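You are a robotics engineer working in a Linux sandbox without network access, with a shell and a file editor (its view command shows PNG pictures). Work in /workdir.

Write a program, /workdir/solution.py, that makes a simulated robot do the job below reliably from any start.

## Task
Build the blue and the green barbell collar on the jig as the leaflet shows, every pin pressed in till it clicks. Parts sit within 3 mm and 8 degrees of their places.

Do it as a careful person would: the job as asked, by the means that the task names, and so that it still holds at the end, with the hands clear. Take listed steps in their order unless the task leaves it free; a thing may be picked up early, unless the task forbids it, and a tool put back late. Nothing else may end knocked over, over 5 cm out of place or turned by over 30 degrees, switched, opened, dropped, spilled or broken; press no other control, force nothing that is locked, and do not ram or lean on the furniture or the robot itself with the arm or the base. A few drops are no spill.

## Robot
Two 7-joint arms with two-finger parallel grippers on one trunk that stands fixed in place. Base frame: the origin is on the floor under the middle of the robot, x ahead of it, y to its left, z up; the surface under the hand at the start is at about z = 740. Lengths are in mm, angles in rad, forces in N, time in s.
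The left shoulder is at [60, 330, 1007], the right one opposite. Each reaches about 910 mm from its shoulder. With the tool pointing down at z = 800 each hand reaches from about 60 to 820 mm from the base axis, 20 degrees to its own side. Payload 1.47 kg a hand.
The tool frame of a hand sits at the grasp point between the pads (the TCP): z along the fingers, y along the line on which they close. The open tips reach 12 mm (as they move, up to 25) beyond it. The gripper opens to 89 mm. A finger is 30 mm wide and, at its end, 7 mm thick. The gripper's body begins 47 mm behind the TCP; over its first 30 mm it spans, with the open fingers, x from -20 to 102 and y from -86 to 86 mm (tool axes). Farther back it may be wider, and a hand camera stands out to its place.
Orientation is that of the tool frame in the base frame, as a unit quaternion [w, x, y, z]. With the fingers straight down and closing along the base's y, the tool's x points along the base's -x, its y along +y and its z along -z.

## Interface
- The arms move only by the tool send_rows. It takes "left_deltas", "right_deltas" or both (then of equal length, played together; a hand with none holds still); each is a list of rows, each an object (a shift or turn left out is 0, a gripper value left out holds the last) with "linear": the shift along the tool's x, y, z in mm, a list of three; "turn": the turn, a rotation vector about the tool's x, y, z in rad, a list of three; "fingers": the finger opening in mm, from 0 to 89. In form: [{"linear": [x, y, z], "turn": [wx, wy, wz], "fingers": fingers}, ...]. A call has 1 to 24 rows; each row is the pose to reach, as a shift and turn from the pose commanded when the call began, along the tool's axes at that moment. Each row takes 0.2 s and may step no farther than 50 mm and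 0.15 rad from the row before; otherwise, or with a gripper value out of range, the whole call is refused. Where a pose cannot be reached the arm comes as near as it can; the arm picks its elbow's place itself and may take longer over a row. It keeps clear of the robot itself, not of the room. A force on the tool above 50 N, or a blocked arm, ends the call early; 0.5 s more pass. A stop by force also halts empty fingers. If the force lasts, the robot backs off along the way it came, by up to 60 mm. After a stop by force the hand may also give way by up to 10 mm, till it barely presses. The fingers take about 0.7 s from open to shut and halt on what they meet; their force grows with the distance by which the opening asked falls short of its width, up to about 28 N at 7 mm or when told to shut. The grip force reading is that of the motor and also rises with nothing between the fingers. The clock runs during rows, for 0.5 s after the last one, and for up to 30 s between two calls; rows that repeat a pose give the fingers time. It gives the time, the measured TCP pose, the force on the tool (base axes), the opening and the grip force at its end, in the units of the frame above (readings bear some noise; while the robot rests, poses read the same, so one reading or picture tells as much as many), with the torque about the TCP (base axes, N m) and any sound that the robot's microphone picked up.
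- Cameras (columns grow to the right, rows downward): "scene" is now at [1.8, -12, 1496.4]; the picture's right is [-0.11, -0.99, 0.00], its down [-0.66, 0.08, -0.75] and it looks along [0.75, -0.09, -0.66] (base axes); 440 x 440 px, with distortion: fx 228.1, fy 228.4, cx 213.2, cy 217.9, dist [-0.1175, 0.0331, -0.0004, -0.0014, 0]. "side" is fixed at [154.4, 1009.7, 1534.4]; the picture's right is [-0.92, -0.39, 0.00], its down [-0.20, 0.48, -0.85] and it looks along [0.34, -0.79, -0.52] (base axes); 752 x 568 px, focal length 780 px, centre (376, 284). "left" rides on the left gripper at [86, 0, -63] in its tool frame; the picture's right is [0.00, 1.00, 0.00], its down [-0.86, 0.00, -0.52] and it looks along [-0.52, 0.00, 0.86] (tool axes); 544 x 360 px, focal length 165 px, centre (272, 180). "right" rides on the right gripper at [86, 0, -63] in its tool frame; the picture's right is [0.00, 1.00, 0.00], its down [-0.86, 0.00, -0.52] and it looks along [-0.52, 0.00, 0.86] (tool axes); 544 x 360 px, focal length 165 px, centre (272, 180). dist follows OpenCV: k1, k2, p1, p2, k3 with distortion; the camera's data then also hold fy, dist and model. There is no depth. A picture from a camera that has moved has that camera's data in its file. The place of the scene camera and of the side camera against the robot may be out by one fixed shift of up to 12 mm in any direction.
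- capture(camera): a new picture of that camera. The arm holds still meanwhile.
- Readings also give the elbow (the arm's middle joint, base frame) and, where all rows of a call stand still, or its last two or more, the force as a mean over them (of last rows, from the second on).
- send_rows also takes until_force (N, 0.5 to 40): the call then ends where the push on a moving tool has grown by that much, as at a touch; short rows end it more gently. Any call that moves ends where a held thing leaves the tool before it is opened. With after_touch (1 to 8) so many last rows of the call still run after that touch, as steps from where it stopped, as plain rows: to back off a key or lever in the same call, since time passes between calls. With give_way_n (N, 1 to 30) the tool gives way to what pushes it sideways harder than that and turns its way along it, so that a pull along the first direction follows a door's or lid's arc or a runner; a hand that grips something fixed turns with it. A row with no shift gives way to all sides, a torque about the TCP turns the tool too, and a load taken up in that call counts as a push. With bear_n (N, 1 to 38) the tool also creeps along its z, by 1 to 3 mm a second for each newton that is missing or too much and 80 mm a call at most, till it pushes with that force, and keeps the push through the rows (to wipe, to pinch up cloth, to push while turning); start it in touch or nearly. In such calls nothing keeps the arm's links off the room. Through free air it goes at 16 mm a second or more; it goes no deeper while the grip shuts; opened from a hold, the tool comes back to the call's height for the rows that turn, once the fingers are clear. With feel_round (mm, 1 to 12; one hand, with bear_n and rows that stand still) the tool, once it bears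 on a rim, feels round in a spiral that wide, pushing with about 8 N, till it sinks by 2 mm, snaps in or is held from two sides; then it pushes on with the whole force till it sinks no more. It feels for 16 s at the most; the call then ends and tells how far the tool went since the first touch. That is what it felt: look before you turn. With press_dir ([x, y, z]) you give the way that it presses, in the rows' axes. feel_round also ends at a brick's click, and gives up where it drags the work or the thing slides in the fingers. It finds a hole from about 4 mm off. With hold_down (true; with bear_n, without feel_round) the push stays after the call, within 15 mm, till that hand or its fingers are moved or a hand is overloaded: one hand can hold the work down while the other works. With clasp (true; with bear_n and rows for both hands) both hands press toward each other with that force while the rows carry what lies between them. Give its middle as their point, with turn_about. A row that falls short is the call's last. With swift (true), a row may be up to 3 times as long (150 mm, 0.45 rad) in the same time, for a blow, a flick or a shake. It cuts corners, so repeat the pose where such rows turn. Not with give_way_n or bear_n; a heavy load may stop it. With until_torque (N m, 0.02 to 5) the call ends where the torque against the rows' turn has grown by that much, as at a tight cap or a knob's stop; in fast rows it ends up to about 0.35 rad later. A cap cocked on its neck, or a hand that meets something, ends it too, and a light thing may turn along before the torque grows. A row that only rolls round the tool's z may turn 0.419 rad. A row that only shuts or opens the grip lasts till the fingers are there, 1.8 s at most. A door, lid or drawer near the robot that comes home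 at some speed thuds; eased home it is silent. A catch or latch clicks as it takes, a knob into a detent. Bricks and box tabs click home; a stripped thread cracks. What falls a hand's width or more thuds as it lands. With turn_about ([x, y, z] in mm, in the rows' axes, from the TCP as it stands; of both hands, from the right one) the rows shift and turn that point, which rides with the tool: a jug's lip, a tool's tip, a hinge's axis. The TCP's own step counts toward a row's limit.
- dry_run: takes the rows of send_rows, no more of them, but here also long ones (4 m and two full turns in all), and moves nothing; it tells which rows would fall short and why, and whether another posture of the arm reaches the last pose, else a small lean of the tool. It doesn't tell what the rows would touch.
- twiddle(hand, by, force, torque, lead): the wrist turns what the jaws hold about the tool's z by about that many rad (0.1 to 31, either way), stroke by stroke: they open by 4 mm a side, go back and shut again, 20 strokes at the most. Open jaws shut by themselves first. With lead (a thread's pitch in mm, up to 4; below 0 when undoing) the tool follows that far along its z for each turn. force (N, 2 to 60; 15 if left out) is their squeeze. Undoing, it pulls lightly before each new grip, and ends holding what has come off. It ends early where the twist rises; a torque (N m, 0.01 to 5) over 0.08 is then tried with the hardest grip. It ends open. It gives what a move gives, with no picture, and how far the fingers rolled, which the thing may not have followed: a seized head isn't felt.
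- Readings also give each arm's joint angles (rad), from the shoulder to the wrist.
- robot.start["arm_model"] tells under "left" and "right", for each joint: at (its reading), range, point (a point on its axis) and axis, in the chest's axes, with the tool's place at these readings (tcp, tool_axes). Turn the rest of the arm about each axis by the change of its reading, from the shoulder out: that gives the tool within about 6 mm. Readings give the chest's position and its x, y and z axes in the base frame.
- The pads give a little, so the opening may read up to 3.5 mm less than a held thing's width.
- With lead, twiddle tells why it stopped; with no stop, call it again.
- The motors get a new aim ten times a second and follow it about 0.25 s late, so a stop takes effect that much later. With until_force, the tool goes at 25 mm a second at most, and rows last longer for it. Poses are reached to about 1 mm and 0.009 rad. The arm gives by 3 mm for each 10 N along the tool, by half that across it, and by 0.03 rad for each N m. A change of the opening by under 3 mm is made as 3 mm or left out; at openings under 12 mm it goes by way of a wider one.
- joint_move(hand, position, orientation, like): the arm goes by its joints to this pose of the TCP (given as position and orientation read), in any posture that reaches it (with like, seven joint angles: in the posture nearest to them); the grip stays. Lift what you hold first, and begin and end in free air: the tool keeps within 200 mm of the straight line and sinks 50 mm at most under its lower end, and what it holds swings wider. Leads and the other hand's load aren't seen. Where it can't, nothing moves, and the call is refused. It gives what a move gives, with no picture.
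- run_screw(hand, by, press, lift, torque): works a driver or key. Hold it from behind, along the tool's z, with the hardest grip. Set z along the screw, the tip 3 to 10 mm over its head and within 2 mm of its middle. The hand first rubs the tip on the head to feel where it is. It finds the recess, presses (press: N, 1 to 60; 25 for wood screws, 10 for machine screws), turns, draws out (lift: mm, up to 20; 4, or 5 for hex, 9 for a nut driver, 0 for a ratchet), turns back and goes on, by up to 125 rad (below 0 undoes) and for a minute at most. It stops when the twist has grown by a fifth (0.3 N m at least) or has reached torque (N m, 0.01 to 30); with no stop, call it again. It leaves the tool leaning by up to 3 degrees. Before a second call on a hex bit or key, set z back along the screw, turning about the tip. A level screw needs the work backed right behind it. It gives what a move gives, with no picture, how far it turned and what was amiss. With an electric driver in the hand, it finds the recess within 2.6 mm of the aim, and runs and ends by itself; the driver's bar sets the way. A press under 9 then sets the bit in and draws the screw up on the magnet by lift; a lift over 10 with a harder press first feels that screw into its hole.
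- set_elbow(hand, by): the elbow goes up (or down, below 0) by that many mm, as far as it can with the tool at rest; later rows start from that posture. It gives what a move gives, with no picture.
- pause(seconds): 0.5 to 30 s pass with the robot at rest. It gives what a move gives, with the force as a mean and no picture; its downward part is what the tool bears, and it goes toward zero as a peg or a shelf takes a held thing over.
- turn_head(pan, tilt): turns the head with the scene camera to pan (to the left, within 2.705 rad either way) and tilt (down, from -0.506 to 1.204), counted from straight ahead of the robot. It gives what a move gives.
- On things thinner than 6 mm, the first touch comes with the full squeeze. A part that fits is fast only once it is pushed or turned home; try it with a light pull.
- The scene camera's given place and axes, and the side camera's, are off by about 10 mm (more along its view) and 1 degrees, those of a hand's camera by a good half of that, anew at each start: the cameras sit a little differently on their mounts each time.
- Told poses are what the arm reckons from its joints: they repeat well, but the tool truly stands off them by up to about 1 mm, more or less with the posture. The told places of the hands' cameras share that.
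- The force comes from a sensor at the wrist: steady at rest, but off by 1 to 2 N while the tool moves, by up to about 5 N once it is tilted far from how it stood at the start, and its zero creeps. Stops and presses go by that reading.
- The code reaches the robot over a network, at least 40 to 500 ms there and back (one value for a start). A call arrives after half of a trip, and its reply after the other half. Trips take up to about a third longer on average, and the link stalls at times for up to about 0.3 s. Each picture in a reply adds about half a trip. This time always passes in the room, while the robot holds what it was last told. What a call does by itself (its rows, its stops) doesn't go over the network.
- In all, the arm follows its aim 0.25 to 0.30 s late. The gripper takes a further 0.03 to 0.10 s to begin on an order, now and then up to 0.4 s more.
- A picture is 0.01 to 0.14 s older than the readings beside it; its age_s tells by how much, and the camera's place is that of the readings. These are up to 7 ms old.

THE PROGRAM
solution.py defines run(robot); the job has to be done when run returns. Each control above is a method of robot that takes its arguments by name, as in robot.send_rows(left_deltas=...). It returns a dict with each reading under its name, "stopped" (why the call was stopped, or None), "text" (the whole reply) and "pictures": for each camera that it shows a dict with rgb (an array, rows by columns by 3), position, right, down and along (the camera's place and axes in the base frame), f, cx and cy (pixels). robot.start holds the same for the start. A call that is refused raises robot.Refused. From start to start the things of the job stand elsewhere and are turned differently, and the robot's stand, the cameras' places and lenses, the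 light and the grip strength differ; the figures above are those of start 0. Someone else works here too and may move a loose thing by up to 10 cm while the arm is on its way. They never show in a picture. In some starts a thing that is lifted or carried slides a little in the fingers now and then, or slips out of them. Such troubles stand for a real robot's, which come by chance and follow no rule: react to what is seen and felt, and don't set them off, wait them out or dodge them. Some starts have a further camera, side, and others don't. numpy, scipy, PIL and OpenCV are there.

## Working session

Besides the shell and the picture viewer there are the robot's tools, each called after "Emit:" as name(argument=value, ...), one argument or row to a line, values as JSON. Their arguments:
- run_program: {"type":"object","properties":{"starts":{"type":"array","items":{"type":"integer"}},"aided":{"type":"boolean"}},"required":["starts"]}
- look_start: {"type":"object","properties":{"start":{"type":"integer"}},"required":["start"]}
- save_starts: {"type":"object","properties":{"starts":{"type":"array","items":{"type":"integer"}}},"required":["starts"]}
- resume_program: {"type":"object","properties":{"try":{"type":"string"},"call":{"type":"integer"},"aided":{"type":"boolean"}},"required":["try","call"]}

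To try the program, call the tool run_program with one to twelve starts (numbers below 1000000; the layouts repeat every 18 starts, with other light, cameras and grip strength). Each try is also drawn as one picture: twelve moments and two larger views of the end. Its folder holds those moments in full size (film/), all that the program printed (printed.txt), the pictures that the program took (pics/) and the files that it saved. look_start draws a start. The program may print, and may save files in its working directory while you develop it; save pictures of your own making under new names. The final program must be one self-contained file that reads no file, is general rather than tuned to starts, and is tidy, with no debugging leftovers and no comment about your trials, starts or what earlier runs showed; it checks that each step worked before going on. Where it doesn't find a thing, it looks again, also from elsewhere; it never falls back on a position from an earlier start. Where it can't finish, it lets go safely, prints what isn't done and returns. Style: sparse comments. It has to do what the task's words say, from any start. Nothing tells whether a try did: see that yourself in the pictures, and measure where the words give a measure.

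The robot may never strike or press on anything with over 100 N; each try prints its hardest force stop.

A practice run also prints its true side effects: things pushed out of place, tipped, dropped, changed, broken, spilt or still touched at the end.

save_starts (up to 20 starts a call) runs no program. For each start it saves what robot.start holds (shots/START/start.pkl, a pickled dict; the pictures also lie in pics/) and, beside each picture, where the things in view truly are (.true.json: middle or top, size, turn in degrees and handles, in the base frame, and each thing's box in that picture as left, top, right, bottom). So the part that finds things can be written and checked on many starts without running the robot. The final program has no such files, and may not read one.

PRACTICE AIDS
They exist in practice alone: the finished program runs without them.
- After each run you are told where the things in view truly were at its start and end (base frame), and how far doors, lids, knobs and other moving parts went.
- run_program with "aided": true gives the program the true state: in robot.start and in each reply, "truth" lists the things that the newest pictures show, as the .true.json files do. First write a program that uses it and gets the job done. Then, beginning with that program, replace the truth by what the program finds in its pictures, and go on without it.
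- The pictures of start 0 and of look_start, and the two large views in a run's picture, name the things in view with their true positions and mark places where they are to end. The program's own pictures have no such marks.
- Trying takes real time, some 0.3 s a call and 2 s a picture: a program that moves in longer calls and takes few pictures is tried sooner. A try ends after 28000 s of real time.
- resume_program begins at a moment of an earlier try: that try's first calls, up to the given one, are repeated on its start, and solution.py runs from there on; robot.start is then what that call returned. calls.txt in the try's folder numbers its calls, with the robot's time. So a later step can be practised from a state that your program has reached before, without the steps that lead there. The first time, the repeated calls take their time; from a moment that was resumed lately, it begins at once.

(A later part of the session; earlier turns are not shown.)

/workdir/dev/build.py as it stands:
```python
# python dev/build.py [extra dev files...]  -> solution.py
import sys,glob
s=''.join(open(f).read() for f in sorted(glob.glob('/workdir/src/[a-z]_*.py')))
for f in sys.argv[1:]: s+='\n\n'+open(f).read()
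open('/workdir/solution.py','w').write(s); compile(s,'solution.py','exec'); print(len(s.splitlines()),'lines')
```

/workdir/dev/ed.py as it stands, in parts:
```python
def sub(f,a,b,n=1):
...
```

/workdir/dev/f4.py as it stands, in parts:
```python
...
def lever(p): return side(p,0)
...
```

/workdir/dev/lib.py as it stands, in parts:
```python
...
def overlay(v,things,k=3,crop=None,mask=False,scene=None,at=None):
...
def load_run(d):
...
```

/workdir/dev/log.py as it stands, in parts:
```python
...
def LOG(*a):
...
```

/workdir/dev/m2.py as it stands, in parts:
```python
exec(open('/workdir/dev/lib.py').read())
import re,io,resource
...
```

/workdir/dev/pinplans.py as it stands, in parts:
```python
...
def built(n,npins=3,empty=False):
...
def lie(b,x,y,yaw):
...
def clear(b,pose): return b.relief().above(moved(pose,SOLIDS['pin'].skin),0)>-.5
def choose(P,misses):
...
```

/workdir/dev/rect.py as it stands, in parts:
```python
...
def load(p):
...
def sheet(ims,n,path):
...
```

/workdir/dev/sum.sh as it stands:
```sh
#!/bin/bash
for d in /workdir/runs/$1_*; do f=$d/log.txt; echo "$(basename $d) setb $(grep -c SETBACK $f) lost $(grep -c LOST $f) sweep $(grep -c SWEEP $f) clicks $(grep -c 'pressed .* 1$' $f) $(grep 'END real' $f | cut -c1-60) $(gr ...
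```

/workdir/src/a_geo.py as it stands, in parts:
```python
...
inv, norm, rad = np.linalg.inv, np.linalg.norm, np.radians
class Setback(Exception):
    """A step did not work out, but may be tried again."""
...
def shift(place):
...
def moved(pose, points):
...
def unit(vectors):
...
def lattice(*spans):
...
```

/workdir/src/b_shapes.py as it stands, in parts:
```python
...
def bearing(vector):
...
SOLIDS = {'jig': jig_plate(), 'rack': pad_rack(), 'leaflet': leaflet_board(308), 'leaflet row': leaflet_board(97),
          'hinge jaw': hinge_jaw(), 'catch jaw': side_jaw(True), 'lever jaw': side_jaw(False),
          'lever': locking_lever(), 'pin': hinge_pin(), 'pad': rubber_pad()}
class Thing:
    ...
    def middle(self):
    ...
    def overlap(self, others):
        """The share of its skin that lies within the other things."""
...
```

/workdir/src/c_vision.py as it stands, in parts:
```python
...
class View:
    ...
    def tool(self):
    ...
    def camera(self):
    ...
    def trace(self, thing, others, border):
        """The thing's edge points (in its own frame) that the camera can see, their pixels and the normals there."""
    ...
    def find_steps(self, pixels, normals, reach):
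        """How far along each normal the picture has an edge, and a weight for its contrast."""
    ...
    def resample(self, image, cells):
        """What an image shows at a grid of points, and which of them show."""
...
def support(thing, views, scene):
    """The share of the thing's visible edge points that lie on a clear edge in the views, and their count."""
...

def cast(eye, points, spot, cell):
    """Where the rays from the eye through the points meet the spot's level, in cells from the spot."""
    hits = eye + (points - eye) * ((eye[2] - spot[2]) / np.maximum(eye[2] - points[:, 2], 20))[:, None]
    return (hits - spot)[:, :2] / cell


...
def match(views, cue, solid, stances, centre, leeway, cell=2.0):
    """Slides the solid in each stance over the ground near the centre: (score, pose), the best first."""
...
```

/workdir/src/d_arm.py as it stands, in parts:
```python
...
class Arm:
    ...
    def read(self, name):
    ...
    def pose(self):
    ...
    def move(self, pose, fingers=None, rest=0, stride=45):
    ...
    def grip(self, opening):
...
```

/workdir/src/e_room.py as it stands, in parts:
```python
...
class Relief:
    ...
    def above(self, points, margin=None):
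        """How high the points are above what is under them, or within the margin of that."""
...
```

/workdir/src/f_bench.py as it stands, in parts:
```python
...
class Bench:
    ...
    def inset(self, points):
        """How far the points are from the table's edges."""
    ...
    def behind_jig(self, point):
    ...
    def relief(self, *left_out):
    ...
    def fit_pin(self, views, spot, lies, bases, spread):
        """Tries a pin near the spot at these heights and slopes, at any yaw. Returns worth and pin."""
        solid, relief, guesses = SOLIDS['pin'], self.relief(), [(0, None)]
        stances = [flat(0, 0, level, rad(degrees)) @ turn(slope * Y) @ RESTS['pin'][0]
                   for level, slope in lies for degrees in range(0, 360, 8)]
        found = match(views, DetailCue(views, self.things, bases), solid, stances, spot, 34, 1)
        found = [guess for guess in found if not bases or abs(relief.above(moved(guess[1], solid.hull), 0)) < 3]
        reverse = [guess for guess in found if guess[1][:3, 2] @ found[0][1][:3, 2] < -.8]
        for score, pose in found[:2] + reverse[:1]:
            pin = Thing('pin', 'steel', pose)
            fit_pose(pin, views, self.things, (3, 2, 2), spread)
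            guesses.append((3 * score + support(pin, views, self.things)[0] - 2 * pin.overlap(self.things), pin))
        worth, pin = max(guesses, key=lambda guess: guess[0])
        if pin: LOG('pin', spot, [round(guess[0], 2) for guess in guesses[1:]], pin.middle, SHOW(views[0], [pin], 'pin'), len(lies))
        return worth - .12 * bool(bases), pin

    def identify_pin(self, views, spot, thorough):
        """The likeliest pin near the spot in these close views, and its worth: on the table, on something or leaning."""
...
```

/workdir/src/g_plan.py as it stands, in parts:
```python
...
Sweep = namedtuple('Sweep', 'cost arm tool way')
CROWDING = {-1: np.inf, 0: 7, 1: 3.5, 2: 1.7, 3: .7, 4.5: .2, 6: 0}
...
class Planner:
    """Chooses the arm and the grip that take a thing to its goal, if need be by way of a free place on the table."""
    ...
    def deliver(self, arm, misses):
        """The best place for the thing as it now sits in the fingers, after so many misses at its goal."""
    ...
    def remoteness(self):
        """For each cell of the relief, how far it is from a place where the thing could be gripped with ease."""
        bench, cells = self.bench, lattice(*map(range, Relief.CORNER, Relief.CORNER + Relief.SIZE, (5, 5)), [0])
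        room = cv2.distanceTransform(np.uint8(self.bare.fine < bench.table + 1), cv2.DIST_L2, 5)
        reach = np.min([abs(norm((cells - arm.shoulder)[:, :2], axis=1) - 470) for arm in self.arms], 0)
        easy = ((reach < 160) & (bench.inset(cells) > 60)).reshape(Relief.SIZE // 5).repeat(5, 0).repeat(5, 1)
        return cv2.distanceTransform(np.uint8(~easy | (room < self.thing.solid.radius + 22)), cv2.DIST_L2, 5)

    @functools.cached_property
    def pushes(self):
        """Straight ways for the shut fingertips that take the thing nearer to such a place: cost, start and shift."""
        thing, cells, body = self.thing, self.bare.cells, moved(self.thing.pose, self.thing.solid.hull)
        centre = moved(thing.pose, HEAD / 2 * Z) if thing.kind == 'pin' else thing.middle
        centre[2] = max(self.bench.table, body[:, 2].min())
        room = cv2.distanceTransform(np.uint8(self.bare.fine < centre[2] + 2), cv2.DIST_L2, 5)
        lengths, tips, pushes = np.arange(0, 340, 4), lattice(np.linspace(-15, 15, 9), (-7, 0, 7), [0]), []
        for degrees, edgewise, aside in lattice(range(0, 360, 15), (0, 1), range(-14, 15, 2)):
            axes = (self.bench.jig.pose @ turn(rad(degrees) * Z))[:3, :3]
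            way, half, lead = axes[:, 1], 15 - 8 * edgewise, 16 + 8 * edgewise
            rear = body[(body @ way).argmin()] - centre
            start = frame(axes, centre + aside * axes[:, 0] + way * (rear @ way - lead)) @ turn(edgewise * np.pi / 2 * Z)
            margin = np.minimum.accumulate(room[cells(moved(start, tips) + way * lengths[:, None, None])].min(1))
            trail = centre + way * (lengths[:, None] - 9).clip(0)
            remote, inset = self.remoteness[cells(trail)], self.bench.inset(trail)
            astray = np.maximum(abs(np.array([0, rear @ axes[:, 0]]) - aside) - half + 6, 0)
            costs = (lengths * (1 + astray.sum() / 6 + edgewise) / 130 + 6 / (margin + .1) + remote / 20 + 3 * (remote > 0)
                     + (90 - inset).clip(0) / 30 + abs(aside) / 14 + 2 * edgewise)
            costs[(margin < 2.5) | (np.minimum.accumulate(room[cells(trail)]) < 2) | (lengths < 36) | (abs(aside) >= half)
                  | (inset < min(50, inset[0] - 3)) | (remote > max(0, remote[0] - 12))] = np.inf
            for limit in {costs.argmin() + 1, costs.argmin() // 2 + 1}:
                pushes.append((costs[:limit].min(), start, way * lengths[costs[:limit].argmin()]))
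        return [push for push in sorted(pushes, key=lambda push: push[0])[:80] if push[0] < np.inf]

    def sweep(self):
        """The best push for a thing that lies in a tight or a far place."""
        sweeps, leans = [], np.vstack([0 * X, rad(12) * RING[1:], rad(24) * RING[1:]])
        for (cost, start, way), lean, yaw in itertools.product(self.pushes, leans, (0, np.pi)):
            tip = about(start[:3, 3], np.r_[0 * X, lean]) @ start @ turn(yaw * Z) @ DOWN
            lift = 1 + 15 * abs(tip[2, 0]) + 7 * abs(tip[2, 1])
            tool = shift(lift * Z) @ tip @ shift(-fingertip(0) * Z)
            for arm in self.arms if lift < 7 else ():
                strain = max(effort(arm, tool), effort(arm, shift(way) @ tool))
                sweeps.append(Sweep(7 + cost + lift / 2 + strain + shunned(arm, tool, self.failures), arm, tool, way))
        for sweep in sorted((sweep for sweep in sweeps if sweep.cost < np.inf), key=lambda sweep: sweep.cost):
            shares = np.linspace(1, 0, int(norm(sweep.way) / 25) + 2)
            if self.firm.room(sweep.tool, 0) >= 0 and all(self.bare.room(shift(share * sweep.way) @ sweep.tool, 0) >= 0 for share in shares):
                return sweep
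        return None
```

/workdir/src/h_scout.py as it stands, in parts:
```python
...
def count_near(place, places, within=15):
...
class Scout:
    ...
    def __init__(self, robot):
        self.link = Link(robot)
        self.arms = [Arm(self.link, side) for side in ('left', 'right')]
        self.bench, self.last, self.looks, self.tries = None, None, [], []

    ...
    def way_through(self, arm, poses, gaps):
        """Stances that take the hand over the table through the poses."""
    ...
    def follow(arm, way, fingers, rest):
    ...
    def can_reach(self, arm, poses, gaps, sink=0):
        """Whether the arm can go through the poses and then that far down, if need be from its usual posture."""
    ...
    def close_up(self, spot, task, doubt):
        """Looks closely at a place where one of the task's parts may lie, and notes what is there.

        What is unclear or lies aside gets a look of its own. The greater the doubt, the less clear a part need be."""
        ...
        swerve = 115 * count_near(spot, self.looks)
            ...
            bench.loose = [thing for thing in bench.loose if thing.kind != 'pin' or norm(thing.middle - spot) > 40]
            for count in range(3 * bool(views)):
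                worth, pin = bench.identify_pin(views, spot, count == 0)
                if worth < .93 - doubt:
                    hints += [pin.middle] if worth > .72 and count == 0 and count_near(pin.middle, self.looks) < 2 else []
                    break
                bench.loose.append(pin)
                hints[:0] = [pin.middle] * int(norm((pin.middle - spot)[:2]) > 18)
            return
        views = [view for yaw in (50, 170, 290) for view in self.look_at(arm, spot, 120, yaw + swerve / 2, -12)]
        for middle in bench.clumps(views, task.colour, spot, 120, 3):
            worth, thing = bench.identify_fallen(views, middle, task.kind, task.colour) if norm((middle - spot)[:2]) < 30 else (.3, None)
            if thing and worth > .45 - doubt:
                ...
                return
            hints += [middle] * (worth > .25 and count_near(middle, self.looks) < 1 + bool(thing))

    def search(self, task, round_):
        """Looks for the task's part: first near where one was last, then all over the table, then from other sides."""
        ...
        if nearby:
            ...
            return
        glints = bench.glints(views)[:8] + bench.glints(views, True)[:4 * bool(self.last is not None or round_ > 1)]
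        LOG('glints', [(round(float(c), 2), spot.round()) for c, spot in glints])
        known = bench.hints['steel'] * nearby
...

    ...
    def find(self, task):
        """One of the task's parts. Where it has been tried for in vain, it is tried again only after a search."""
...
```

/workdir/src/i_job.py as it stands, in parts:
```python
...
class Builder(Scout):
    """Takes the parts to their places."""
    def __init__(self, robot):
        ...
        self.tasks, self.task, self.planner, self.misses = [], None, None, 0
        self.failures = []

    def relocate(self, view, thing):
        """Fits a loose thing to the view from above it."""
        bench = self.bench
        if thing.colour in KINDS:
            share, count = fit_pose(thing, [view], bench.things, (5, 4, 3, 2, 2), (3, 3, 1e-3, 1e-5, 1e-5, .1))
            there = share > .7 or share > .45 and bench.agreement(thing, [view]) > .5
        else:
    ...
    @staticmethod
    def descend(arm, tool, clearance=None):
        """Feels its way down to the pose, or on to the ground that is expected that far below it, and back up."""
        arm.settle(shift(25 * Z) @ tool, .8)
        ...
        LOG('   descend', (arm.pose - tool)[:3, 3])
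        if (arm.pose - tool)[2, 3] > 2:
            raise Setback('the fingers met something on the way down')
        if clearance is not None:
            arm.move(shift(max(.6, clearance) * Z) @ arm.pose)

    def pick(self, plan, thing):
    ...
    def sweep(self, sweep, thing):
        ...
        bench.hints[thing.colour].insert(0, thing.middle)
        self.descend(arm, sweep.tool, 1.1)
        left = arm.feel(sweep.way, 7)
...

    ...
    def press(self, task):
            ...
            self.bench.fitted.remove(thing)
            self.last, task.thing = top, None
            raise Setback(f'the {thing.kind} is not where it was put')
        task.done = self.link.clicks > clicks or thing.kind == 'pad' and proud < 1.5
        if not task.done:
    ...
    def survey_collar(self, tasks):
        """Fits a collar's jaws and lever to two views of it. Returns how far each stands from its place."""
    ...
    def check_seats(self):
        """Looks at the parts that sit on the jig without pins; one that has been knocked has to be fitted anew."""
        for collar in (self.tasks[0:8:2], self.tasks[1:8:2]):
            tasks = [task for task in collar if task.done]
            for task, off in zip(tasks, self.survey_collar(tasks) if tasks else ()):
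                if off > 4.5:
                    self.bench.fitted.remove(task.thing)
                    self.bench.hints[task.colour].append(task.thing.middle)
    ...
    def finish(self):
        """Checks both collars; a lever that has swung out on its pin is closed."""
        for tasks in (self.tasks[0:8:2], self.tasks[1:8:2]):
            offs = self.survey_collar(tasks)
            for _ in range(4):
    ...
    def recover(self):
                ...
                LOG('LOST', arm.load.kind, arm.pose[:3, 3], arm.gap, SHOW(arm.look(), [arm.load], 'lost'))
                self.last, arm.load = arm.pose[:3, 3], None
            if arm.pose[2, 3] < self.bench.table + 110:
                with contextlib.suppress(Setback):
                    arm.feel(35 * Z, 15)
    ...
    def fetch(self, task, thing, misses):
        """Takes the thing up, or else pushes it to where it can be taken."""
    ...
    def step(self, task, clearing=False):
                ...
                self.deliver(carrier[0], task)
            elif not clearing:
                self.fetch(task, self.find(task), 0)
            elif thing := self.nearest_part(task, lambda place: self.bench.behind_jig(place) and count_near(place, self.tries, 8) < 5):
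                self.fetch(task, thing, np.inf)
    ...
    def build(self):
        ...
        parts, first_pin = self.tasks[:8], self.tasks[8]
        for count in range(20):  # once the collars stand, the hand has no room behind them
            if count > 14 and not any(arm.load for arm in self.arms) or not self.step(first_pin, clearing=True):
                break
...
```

View /workdir/v/a.png

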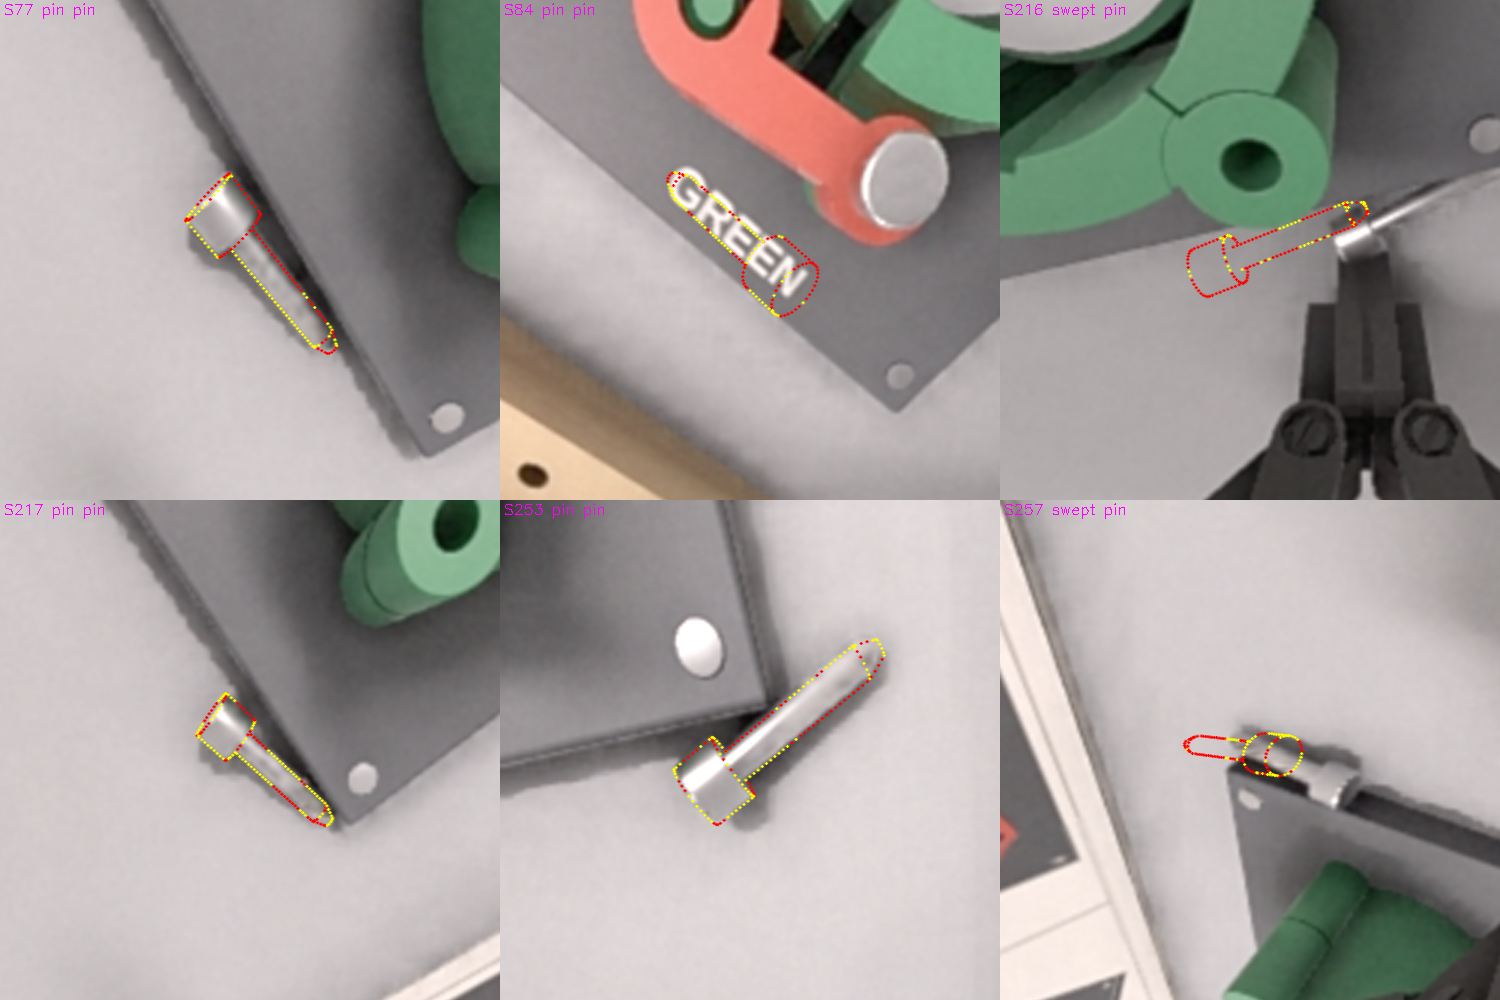

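```bash
cd /workdir && cat > dev/m3.py <<'EOF'
exec(open('/workdir/dev/lib.py').read())
import re,io
from multiprocessing import Pool
SHOW=lambda *a:''
def feats(pin,views,scene):
    H,S,E,G=[],[],[],np.zeros(2)
    for view in views:
        points,pixels,normals=view.trace(pin,scene,5)
        if len(points)==0: continue
        offsets,weights=view.find_steps(pixels,normals,2); hit=weights*(abs(offsets)<.8)
        H+=list(hit[points[:,2]>-.5]); S+=list(hit[points[:,2]<-.5])
        side=np.cross(pin.pose[:3,2],unit(view.camera[:3,3]-pin.middle)); g=lattice(np.arange(-26,-2.9,.5),np.arange(-3.5,3.6,.5))
        P=(pin.pose[:3,3]+g[:,:1]*pin.pose[:3,2]+g[:,1:]*unit(side)).reshape(-1,15,3)
        im,known=view.resample(np.log(view.image.mean(2)+10),P)
        G+=[np.mean(np.diff(im,axis=k)**2) for k in (0,1)]
    return np.sum(H)/max(len(H),20),np.sum(S)/max(len(S),20),(G[1]-G[0])/(G.sum()+1e-9)
def one(d):
    b,V,out=load_run(d); S=out['shows']; R=[]; states=pickle.load(open(d+'/states.pkl','rb')); seen=[]
    for l in open(d+'/log.txt'):
        m=re.search(r' TASK (-?\d+)',l)
        if m:
            st=pickle.loads(states[int(m[1])]); b.loose=[Thing(*t) for t in st['loose'] if t[0]!='pin']; b.fitted=[Thing(*t) for t,_ in st['tasks'] if t]
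        m=re.match(r'.*#\d+ pin \[(.*?)\] \[(.*?)\] \[(.*)\] S(\d+)',l)
        if not m or int(m[4])>=len(S): continue
        n=S[int(m[4])][0]; w=max(float(x) for x in re.findall(r'\((-?[\d.]+)\)',m[2])); pin=Thing(*S[int(m[4])][2][0])
        if w<.72 or count_near(pin.middle,seen,6)>2: continue
        seen.append(pin.middle); views=[V[n],V[n+1]]
        R.append((d[-11:]+' S'+m[4],w,*feats(pin,views,b.things),pin.middle[2]-b.table,overlay(views[0],[pin],1.5,130,at=pin.middle).copy()))
        if len(V)>6: V.clear()
    return R
D=[d for d in sorted(glob.glob('/workdir/runs/02[01]_*')) if os.path.exists(d+'/shots.pkl')]
R=sum(Pool(2).map(one,D,1),[]); pickle.dump(R,open('/tmp/feat.pkl','wb')); print(len(R))
EOF
python dev/m3.py && cat > dev/m4.py <<'EOF'
exec(open('/workdir/dev/lib.py').read())
R=pickle.load(open('/tmp/feat.pkl','rb'))
f=lambda r:r[2]+.5*r[3]+min(0,r[4]-.6)
R.sort(key=f); ims=[]
print(np.histogram([f(r) for r in R],np.arange(-.5,1.6,.1))[0])
for r in [r for r in R if .38<f(r)<.86]:
    im=r[-1].copy(); cv2.putText(im,'%.2f w%.2f'%(f(r),r[1]),(2,12),0,.42,(255,0,255),1); cv2.putText(im,'%.2f %.2f %.2f'%r[2:5],(2,126),0,.42,(0,0,255),1); ims.append(im)
print(len(ims)); sheet(ims[::max(1,round(len(ims)/108))],12,'/workdir/v/a.png')
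EOF
python dev/m4.py
```

```text
multiprocessing.pool.RemoteTraceback: 
"""
Traceback (most recent call last):
  File "/workdir/dev/m3.py", line 27, in one
    seen.append(pin.middle); views=[V[n],V[n+1]]
                                         ~^^^^^
  File "<string>", line 69, in __missing__
IndexError: list index out of range
"""

The above exception was the direct cause of the following exception:

Traceback (most recent call last):
  File "/workdir/dev/m3.py", line 32, in <module>
    R=sum(Pool(2).map(one,D,1),[]); pickle.dump(R,open('/tmp/feat.pkl','wb')); print(len(R))
          ~~~~~~~~~~~^^^^^^^^^
IndexError: list index out of range
python3.13: can't open file '/workdir/dev/m4.py': [Errno 2] No such file or directory
```

View /workdir/v/a.png

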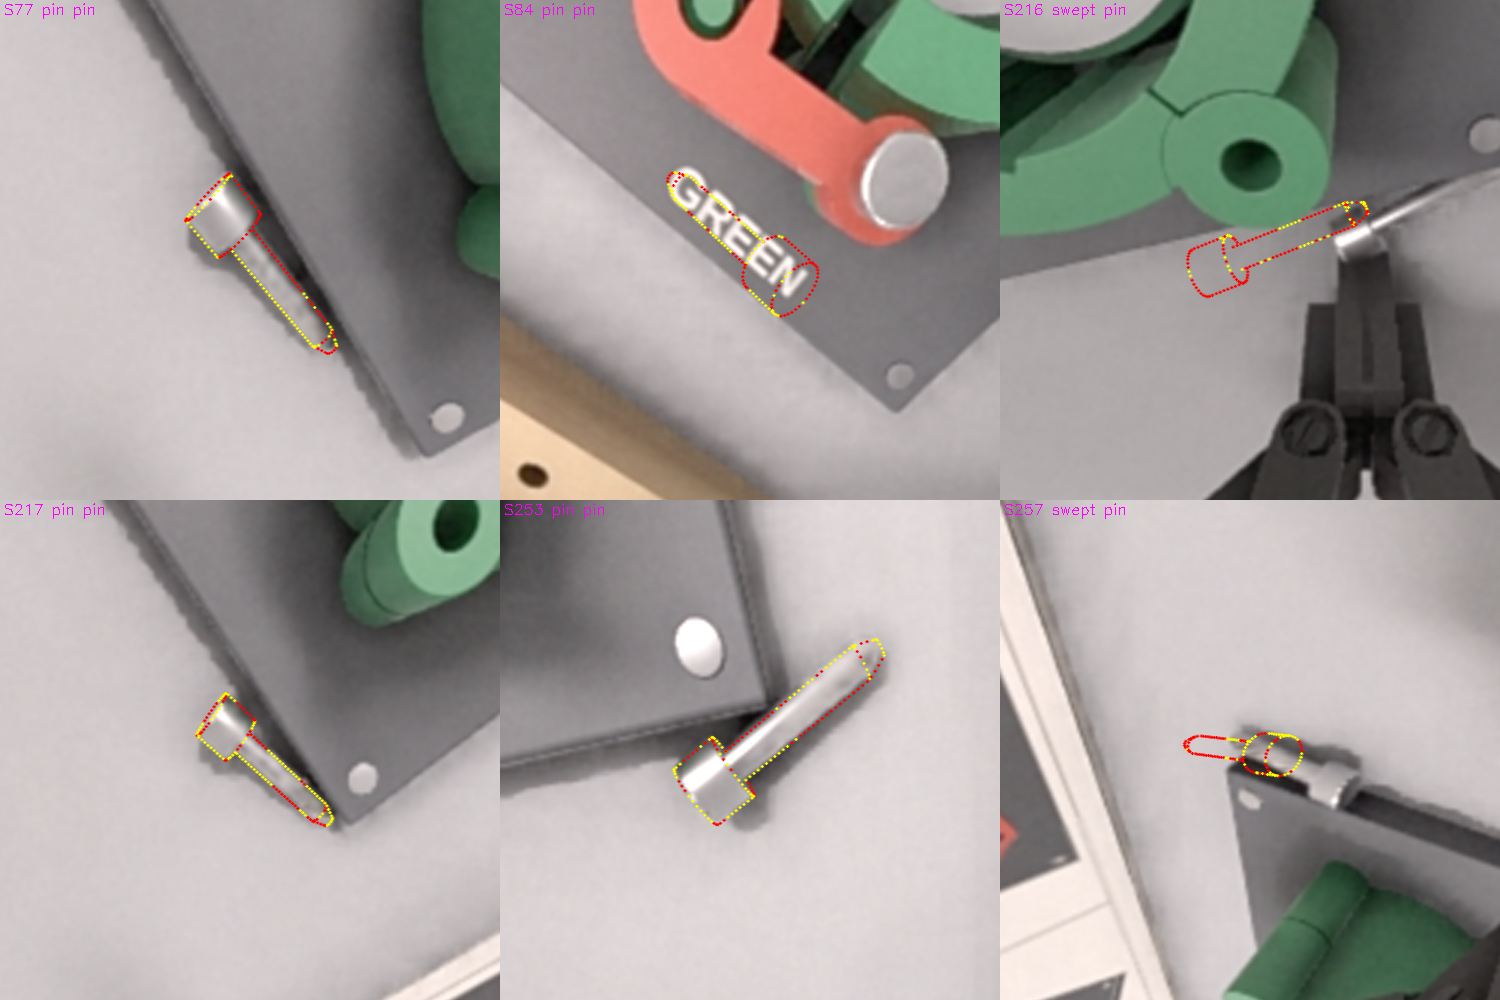

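```bash
cd /workdir && sed -i 's/if not m or int(m\[4\])>=len(S): continue/if not m or int(m[4])>=len(S)-6: continue/' dev/m3.py && cat > dev/m4.py <<'EOF'
exec(open('/workdir/dev/lib.py').read())
R=pickle.load(open('/tmp/feat.pkl','rb'))
f=lambda r:r[2]+.5*r[3]+min(0,r[4]-.6)
R.sort(key=f); ims=[]
print(np.histogram([f(r) for r in R],np.arange(-.5,1.6,.1))[0])
for r in [r for r in R if .38<f(r)<.86]:
    im=r[-1].copy(); cv2.putText(im,'%.2f w%.2f'%(f(r),r[1]),(2,12),0,.42,(255,0,255),1); cv2.putText(im,'%.2f %.2f %.2f'%r[2:5],(2,126),0,.42,(0,0,255),1); ims.append(im)
print(len(ims)); sheet([ims[int(k)] for k in np.linspace(0,len(ims)-1,min(96,len(ims)))],12,'/workdir/v/a.png')
EOF
python dev/m3.py && python dev/m4.py
```

```text
459
[ 1  1  1  2  3  7 12 24 45 41 49 65 41 71 49 14  9  3  1  0]
242
```

View /workdir/v/a.png

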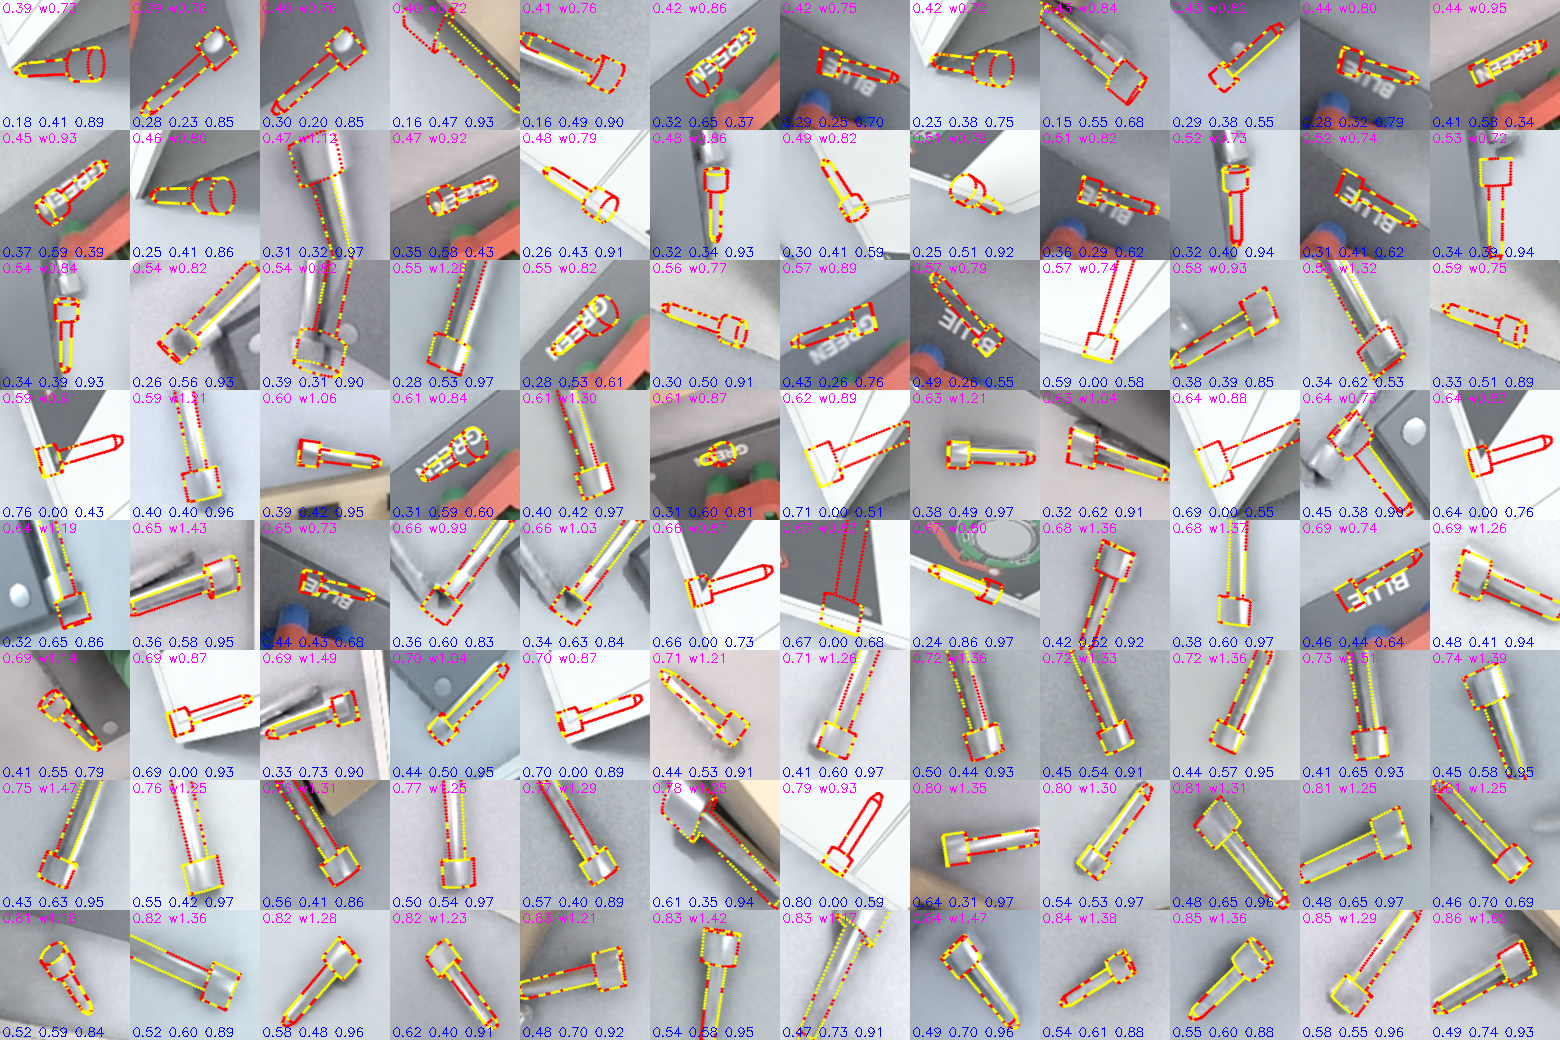

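```bash
cd /workdir && cat dev/ed.py && cat > /tmp/e.py <<'EOF'
exec(open('/workdir/dev/ed.py').read())
sub('c_vision', '''def cast(eye, points, spot, cell):''', '''def grain(pin, views):
    """Near 1 where the pictures are as even along the pin's shank as turned steel is."""
    strip, change = lattice(np.arange(-26, -2.9, .5), np.arange(-3.5, 3.6, .5)).reshape(-1, 15, 2), np.zeros(2)
    for view in views:
        axes = np.array([pin.pose[:3, 2], unit(np.cross(pin.pose[:3, 2], view.camera[:3, 3] - pin.middle))])
        light, _ = view.resample(np.log(view.image.mean(2) + 10), pin.pose[:3, 3] + strip @ axes)
        change += [np.mean(np.diff(light, axis=axis) ** 2) for axis in (0, 1)]
    return (change[1] - change[0]) / (change.sum() + 1e-9)


def cast(eye, points, spot, cell):''')
sub('f_bench', '''            guesses.append((3 * score + support(pin, views, self.things)[0] - 2 * pin.overlap(self.things), pin))
''', '''            share, count = support(pin, views, self.things)
            flaws = 2 * pin.overlap(self.things) + max(0, .8 - grain(pin, views)) * (.3 + .7 * bool(bases))
            guesses.append((3 * score + share * min(1, count / (80 * len(views))) - flaws, pin))
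''')
sub('f_bench', "return worth - .12 * bool(bases), pin", "return worth - .1 * bool(bases), pin")
sub('h_scout', "self.bench, self.last, self.looks, self.tries = None, None, [], []", "self.bench, self.last, self.looks, self.tries, self.drops = None, None, [], [], []")
sub('h_scout', '''            for count in range(3 * bool(views)):
                worth, pin = bench.identify_pin(views, spot, count == 0)
                if worth < .93 - doubt:
                    hints += [pin.middle] if worth > .72 and count == 0 and count_near(pin.middle, self.looks) < 2 else []
                    break
                bench.loose.append(pin)
                hints[:0] = [pin.middle] * int(norm((pin.middle - spot)[:2]) > 18)
            return
''', '''            for count in range(3 * bool(views)):
                worth, pin = bench.identify_pin(views, spot, count == 0 and (doubt > .06 or count_near(spot, self.drops, 250)))
                if worth < .93 - doubt:
                    if worth > .72 and count == 0 and count_near(pin.middle, self.looks) < 2:
                        hints.append(pin.middle)
                    break
                bench.loose.append(pin)
                if norm((pin.middle - spot)[:2]) > 18:
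                    hints.insert(0, pin.middle)
            return
''')
sub('h_scout', '''            hints += [middle] * (worth > .25 and count_near(middle, self.looks) < 1 + bool(thing))
''', '''            if worth > .25 and count_near(middle, self.looks) < 1 + bool(thing):
                hints.append(middle)
''')
sub('h_scout', '''        glints = bench.glints(views)[:8] + bench.glints(views, True)[:4 * bool(self.last is not None or round_ > 1)]
''', '''        raised = [glint for glint in bench.glints(views, True) if round_ > 1 or count_near(glint[1], self.drops, 250)]
        glints = bench.glints(views)[:8] + raised[:5]
''')
sub('i_job', '''                self.last, arm.load = arm.pose[:3, 3], None
''', '''                self.last, arm.load = arm.pose[:3, 3], None
                self.drops += [self.last] * (lost.kind == 'pin')
''')
sub('i_job', '''            self.last, task.thing = top, None
''', '''            self.last, task.thing = top, None
            self.drops.append(top)
''')
sub('i_job', '''    def descend(arm, tool, clearance=None):
        """Feels its way down to the pose, or on to the ground that is expected that far below it, and back up."""''',
'''    def descend(arm, tool, clearance=None, leeway=2):
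        """Feels its way down to the pose, or on to the ground that is expected that far below it, and back up."""''')
sub('i_job', '''        if (arm.pose - tool)[2, 3] > 2:
            raise Setback('the fingers met something on the way down')
        if clearance is not None:
            arm.move(shift(max(.6, clearance) * Z) @ arm.pose)
''', '''        short = (arm.pose - tool)[2, 3]
        if short > leeway:
            raise Setback('the fingers met something on the way down')
        if clearance is not None:
            arm.move(shift((2.2 if short > 1 and leeway > 2 else max(.6, clearance)) * Z) @ arm.pose)
''')
sub('i_job', "self.descend(arm, sweep.tool, 1.1)", "self.descend(arm, sweep.tool, 1.1, 5)")
sub('i_job', "count_near(place, self.tries, 8) < 5)", "count_near(place, self.tries, 8) < 8)")
sub('i_job', '''        for count in range(20):  # once the collars stand, the hand has no room behind them
            if count > 14 and''', '''        for count in range(30):  # once the collars stand, the hand has no room behind them
            if count > 24 and''')
sub('g_plan', '''        """For each cell of the relief, how far it is from a place where the thing could be gripped with ease."""''',
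 '''        """For each cell of the relief, how far it is from a place where the thing could be gripped with ease.

        It counts as farther next to a wall, where the fingers cannot get behind the thing."""''')
sub('g_plan', '''        return cv2.distanceTransform(np.uint8(~easy | (room < self.thing.solid.radius + 22)), cv2.DIST_L2, 5)
''', '''        far = cv2.distanceTransform(np.uint8(~easy | (room < self.thing.solid.radius + 22)), cv2.DIST_L2, 5)
        return far + 3 * (24 - room).clip(0)
''')
sub('g_plan', '''                     + (90 - inset).clip(0) / 30 + abs(aside) / 14 + 2 * edgewise)
''', '''                     + (90 - inset).clip(0) / 30 + abs(aside) / 14 + 2 * edgewise + 8 * (remote > max(0, remote[0] - 12)))
''')
sub('g_plan', '''                  | (inset < min(50, inset[0] - 3)) | (remote > max(0, remote[0] - 12))] = np.inf
''', '''                  | (inset < min(50, inset[0] - 3))] = np.inf
''')
sub('g_plan', '''        for sweep in sorted((sweep for sweep in sweeps if sweep.cost < np.inf), key=lambda sweep: sweep.cost):
            shares = np.linspace(1, 0, int(norm(sweep.way) / 25) + 2)
            if self.firm.room(sweep.tool, 0) >= 0 and all(self.bare.room(shift(share * sweep.way) @ sweep.tool, 0) >= 0 for share in shares):
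                return sweep
        return None
''', '''        best = Sweep(np.inf, None, None, None)
        for sweep in sorted(sweeps, key=lambda sweep: sweep.cost):
            if sweep.cost >= best.cost:
                break
            room = self.firm.room(sweep.tool, 0)
            for share in np.linspace(1, 0, int(norm(sweep.way) / 25) + 1, endpoint=False):
                room = room if room < 0 else min(room, self.bare.room(shift(share * sweep.way) @ sweep.tool, 0))
            best = min(best, sweep._replace(cost=sweep.cost + CROWDING[room] / 2), key=lambda sweep: sweep.cost)
        return best if best.arm else None
''')
EOF
python /tmp/e.py && python dev/build.py dev/log.py && python dev/lint.py | tail -3; head -30 dev/plans.py
```

```text
def sub(f,a,b,n=1):
    f='/workdir/src/'+f if '/' not in f else f
    s=open(f).read(); assert s.count(a)>=1,(f,a); assert n!=1 or s.count(a)==1,('many',f,a); open(f,'w').write(s.replace(a,b))
import time; t0=time.time()
exec(open('/workdir/dev/lib.py').read())
LF=[(50.7,112.8,-3),(-55.7,121.3,0),(0,122,0),(0,122,0),(0,122,0),(-73.6,69.8,-1.3),(-98.5,84.3,2),(0,122,0),(0,125,0),(0,122,0),(12,101,0),(0,122,0),(0,124,0),(0,122,0),(35,121,0),(-60,125,0),(57,125,0),(0,122,0)]
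def truth_bench(n):
    st=start_of(n); L=Link(FakeRobot(st)); arms=[Arm(L,h) for h in ('left','right')]
    T=truth_of(n); pads=np.array([t['centre'] for t in T if t['name']=='rubber pad']); J=flat(pads[:,0].mean()+188,pads[:,1].mean(),748.2,-np.pi/2)
    b=Bench(J); b.leaflet=Thing('leaflet','',J@flat(LF[n][0],LF[n][1],-PLATE,rad(LF[n][2]))@b.LEAN)
    b.loose=[Thing('pad','black',b.rack.pose@shift(((k-2.5)*PITCH,-.6,0))) for k in range(6)]
    for t in T:
        k=t['name'].replace('locking ','')
        if k in JAWS+('lever',): b.loose.append(Thing(k,'red' if k=='lever' else 'blue' if t['centre'][1]>J[1,3] else 'green',flat(*t['centre'][:2],740,rad(t.get('yaw',t.get('turn'))))@shift(-np.r_[OFF[k],0])))
    return b,arms
if __name__=='__main__':
  for n in range(18):
    b,arms=truth_bench(n); out=[]; t0=time.time()
    for task in list_tasks(b.jig):
        if task.kind=='pin': b.fitted.append(Thing('pin','steel',task.goals[0])); continue
        th=min((t for t in b.loose if t.kind==task.kind and t.colour==task.colour),key=lambda t:norm(t.middle-task.goals[0][:3,3])); s=''
        for k in range(3):
            P=Planner(b,arms,task,th,[]); p=P.plan()
            if not p: s+='NONE(%d,%d)'%(len(list(P.picks())),len(P.fittings)); break
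            s+='%s%.0f'%(p.arm.side[0].upper() if p.final else p.arm.side[0],p.cost); th.pose=p.goal
            if p.final: break
        th.pose=task.goals[0]; b.loose.remove(th); b.fitted.append(th); out.append(s)
    print(n,' '.join(out),'t%.0f'%(time.time()-t0))Traceback (most recent call last):
  File "/tmp/e.py", line 2, in <module>
    sub('c_vision', '''def cast(eye, points, spot, cell):''', '''def grain(pin, views):
    ~~~^^^^^^^^^^^^^^^^^^^^^^^^^^^^^^^^^^^^^^^^^^^^^^^^^^^^^^^^^^^^^^^^^^^^^^^^^^^^^^^^
        """Near 1 where the pictures are as even along the pin's shank as turned steel is."""
        ^^^^^^^^^^^^^^^^^^^^^^^^^^^^^^^^^^^^^^^^^^^^^^^^^^^^^^^^^^^^^^^^^^^^^^^^^^^^^^^^^^^^^
    ...<7 lines>...
    
    
    def cast(eye, points, spot, cell):''')
    ^^^^^^^^^^^^^^^^^^^^^^^^^^^^^^^^^^^^^^
  File "<string>", line 3, in sub
FileNotFoundError: [Errno 2] No such file or directory: '/workdir/src/c_vision'
```

```bash
cd /workdir && sed -i "s|f='/workdir/src/'+f if '/' not in f else f|f='/workdir/src/'+f.replace('.py','')+'.py' if '/' not in f else f|" dev/ed.py && python /tmp/e.py && python dev/build.py dev/log.py && python dev/lint.py | tail -3; cat > dev/hug.py <<'EOF'
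exec(open('/workdir/dev/pinplans.py').read().split("def trial")[0])
WALLS={'back':((-135,62),(135,62),(0,1)),'pl':((-140,-75),(-140,60),(-1,0)),'pr':((140,-75),(140,60),(1,0)),'pf':((-135,-78),(135,-78),(0,-1)),'rb':((-135,-126),(135,-126),(0,1)),
       'rl':((-138,-200),(-138,-128),(-1,0)),'rr':((138,-200),(138,-128),(1,0)),'rf':((-135,-202),(135,-202),(0,-1))}
def snug(b,x,y,yaw,n):
    for d in np.arange(0,40,.7):
        pose=lie(b,x+d*n[0],y+d*n[1],yaw)
        if b.R.above(moved(pose,SOLIDS['pin'].skin[::3]),0)>-.5: return pose
def trial(a):
    n,zone,seed=a; rng=np.random.default_rng(seed); early=zone=='back'
    b,arms,task=built(n,seed%6,early); p0,p1,nn=map(np.array,WALLS[zone]); x,y=p0+(p1-p0)*rng.uniform(); b.R=b.relief()
    pose=snug(b,x,y,bearing(p1-p0)+rng.choice([0,180])+rng.uniform(-9,9),nn)
    if pose is None: return None
    pin=Thing('pin','steel',pose); out='%d J%d,%d (%d,%d,%d)'%(n,*b.jig.pose[:2,3],x,y,bearing((inv(b.jig.pose)@pose)[:3,2])); t0=time.time()
    for k in range(7):
        q=moved(inv(b.jig.pose),pin.middle)
        if early and not b.behind_jig(pin.middle): early=False; b,arms,task=built(n,seed%6); b.R=b.relief()
        b.loose.append(pin); p=choose(Planner(b,arms,task,pin,[]),np.inf if early else 0); b.loose.remove(pin)
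        if p is None: return zone,9,out+' NONE at %d,%d'%(q[0],q[1])
        if isinstance(p,Sweep):
            w=p.way@b.jig.pose[:3,:3]; out+=' sw%d,%d:%.0f'%(w[0],w[1],p.cost); pin.pose=shift(p.way-9*unit(p.way))@pin.pose; q=moved(inv(b.jig.pose),pin.middle); pose=lie(b,*q[:2],rng.uniform(0,360))
            if b.R.above(moved(pose,SOLIDS['pin'].skin),6)>-.5: pin.pose=pose
        else:
            out+=' %s%.0f'%('F' if p.final else 's',p.cost); pin.pose=p.goal
            if p.final: return zone,k+1,out+' t%d'%(time.time()-t0)
    return zone,8,out+' LOOP'
if __name__=='__main__':
    zones=sys.argv[1].split(','); R=[r for r in Pool(2).map(trial,[(n,z,n+18*k+100*i) for i,z in enumerate(zones) for k in range(int(sys.argv[2])) for n in range(18) if (n+i)%int(sys.argv[4])==0],1) if r]
    for z in zones:
        print(z,np.bincount([r[1] for r in R if r[0]==z],minlength=10)[1:])
        for r in R:
            if r[0]==z and r[1]>int(sys.argv[3]): print('   ',r[2])
EOF
time timeout 570 python dev/hug.py pl,pr,back,pf,rb,rl,rr,rf 1 3 2
```

```text
2288 lines
unused members []
unused local close_lever {'pose'}
long lines 32 lines 2288
pl [0 2 7 0 0 0 0 0 0]
pr [0 4 4 1 0 0 0 0 0]
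    15 J575,-3 (140,19,-89) sw0,84:17 sw68,0:10 s6 F2 t9
back [0 3 4 0 1 0 0 0 1]
    4 J575,-53 (9,62,2) sw48,0:26 NONE at 48,68
    6 J575,-103 (97,62,8) sw60,0:23 sw0,36:32 s12 s5 F1 t13
pf [0 5 4 0 0 0 0 0 0]
rb [0 4 5 0 0 0 0 0 0]
rl [0 3 6 0 0 0 0 0 0]
rr [0 2 7 0 0 0 0 0 0]
rf [0 9 0 0 0 0 0 0 0]
real	2m49.697s
user	5m31.536s
sys	0m2.826s
```

```bash
cd /workdir && cat > dev/hug2.py <<'EOF'
exec(open('/workdir/dev/hug.py').read().split("def trial(a):\n    n,zone,seed=a; rng=np.random.default_rng(seed); early=zone=='back'")[0])
for n,x,y,yaw in ((4,9,62,2),(4,48,62,2),(6,97,62,8)):
    b,arms,task=built(n,0,True); b.R=b.relief(); pin=Thing('pin','steel',snug(b,x,y,yaw,(0,1))); b.loose.append(pin)
    print([(t.kind,moved(inv(b.jig.pose),t.middle)[:2].round().tolist()) for t in b.loose if t.kind!='pad'], LF[n])
    P=Planner(b,arms,task,pin,[])
    for c,s,w in P.pushes[:4]+P.pushes[-2:]: print(round(c,1),moved(inv(b.jig.pose),s[:3,3]).round(),(w@b.jig.pose[:3,:3]).round())
    print(len(P.pushes)); s=P.sweep(); print(s and (s.cost,s.arm.side,s.way,s.tool[:3,2]))
EOF
python dev/hug2.py
```

```text
[('hinge jaw', [-274.0, 63.0]), ('catch jaw', [-234.0, -108.0]), ('lever jaw', [-374.0, 64.0]), ('lever', [-355.0, -151.0]), ('hinge jaw', [77.0, 81.0]), ('catch jaw', [185.0, 25.0]), ('lever jaw', [286.0, -106.0]), ('lever', [302.0, -265.0]), ('pin', [9.0, 69.0])] (0, 122, 0)
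19.3 [-29.  73. -10.] [64. -0.  0.]
19.3 [-29.  75. -10.] [60. -0.  0.]
26.1 [-21.  81. -10.] [44. -0.  0.]
26.1 [-21.  83. -10.] [40. -0.  0.]
26.1 [-21.  81. -10.] [44. -0.  0.]
26.1 [-21.  83. -10.] [40. -0.  0.]
4
(np.float64(29.327622816378266), 'left', array([ -0., -60.,   0.]), array([ 0.21, -0.  , -0.98]))Traceback (most recent call last):
  File "/workdir/dev/hug2.py", line 4, in <module>
    print([(t.kind,moved(inv(b.jig.pose),t.middle)[:2].round().tolist()) for t in b.loose if t.kind!='pad'], LF[n])
                                         ^^^^^^^^
  File "/workdir/src/b_shapes.py", line 221, in middle
    return moved(self.pose, self.solid.middle)
  File "/workdir/src/a_geo.py", line 61, in moved
    return points @ pose[:3, :3].T + pose[:3, 3]
                    ~~~~^^^^^^^^
TypeError: 'NoneType' object is not subscriptable
```

```bash
cd /workdir && cat > /tmp/e.py <<'EOF'
exec(open('/workdir/dev/ed.py').read())
sub('i_job', '''        for collar in (self.tasks[0:8:2], self.tasks[1:8:2]):
            tasks = [task for task in collar if task.done]
            for task, off in zip(tasks, self.survey_collar(tasks) if tasks else ()):
                if off > 4.5:
''', '''        for collar in self.collars:
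            tasks = [task for task in collar if task.done]
            if not tasks or any(task.thing and task.base in collar for task in self.tasks):
                continue
            for task, off in zip(tasks, self.survey_collar(tasks)):
                if off > 4.5:
''')
sub('i_job', "        for tasks in (self.tasks[0:8:2], self.tasks[1:8:2]):\n", "        for tasks in self.collars:\n")
sub('i_job', '''        self.failures = []

    def relocate''', '''        self.failures = []

    @property
    def collars(self):
        """For each collar, the tasks of its jaws and its lever."""
        return self.tasks[0:8:2], self.tasks[1:8:2]

    def relocate''')
sub('i_job', '''            elif not clearing:
                self.fetch(task, self.find(task), 0)
''', '''            elif self.misses > 1 and not clearing:
                self.misses = 0
                self.check_seats()
            elif not clearing:
                self.fetch(task, self.find(task), 0)
''')
EOF
python /tmp/e.py; cat > dev/fault.py <<'EOF'
_hit = set(); _rng = []; _deliver = Builder.deliver; _find = Builder.carry_out
def _faulty(self, arm, task):
    if not _rng:
        _rng.append(np.random.default_rng(int(abs(self.bench.jig.pose[:3, 3].sum()) * 1000)))
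        _rng.append(_rng[0].random() < .45); LOG('FAULTS on parts' if _rng[1] else 'FAULTS on pins and pads')
    rng = _rng[0]; first = task.name not in _hit; _hit.add(task.name)
    chance = (.45 if _rng[1] else 0) if not task.base else (.15 if _rng[1] else .5)
    if first and rng.random() < chance:
        plan = self.planner.deliver(arm, self.misses); pose = shift(task.hover * Z) @ plan.goal @ inv(arm.held)
        if self.can_reach(arm, [pose], [arm.gap]):
            way = self.way_through(arm, [pose], [arm.gap]); share = rng.uniform(0, .92)
            self.follow(arm, way[:2] + [way[1] + (way[-2] - way[1]) * share], None, 0)
            LOG('INJECT', task.name, round(share, 2), moved(inv(self.bench.jig.pose), arm.pose[:3, 3]))
            arm.grip(arm.width + 22); arm.grip(0)
            raise Setback('injected')
    return _deliver(self, arm, task)
Builder.deliver = _faulty
def _skipping(self, tasks):
    while True:
        try: return _find(self, tasks)
        except Deadlock as e:
            task = next(t for t in tasks if not t.done)
            if not task.base or any(a.load for a in self.arms): raise
            LOG('SKIP', task.name, e); task.done = True
Builder.carry_out = _skipping
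EOF
python dev/build.py dev/log.py dev/fault.py && python dev/lint.py | tail -3; cp -r src bak/src_022
```

```text
2325 lines
unused members []
unused local close_lever {'pose'}
long lines 32 lines 2325
```

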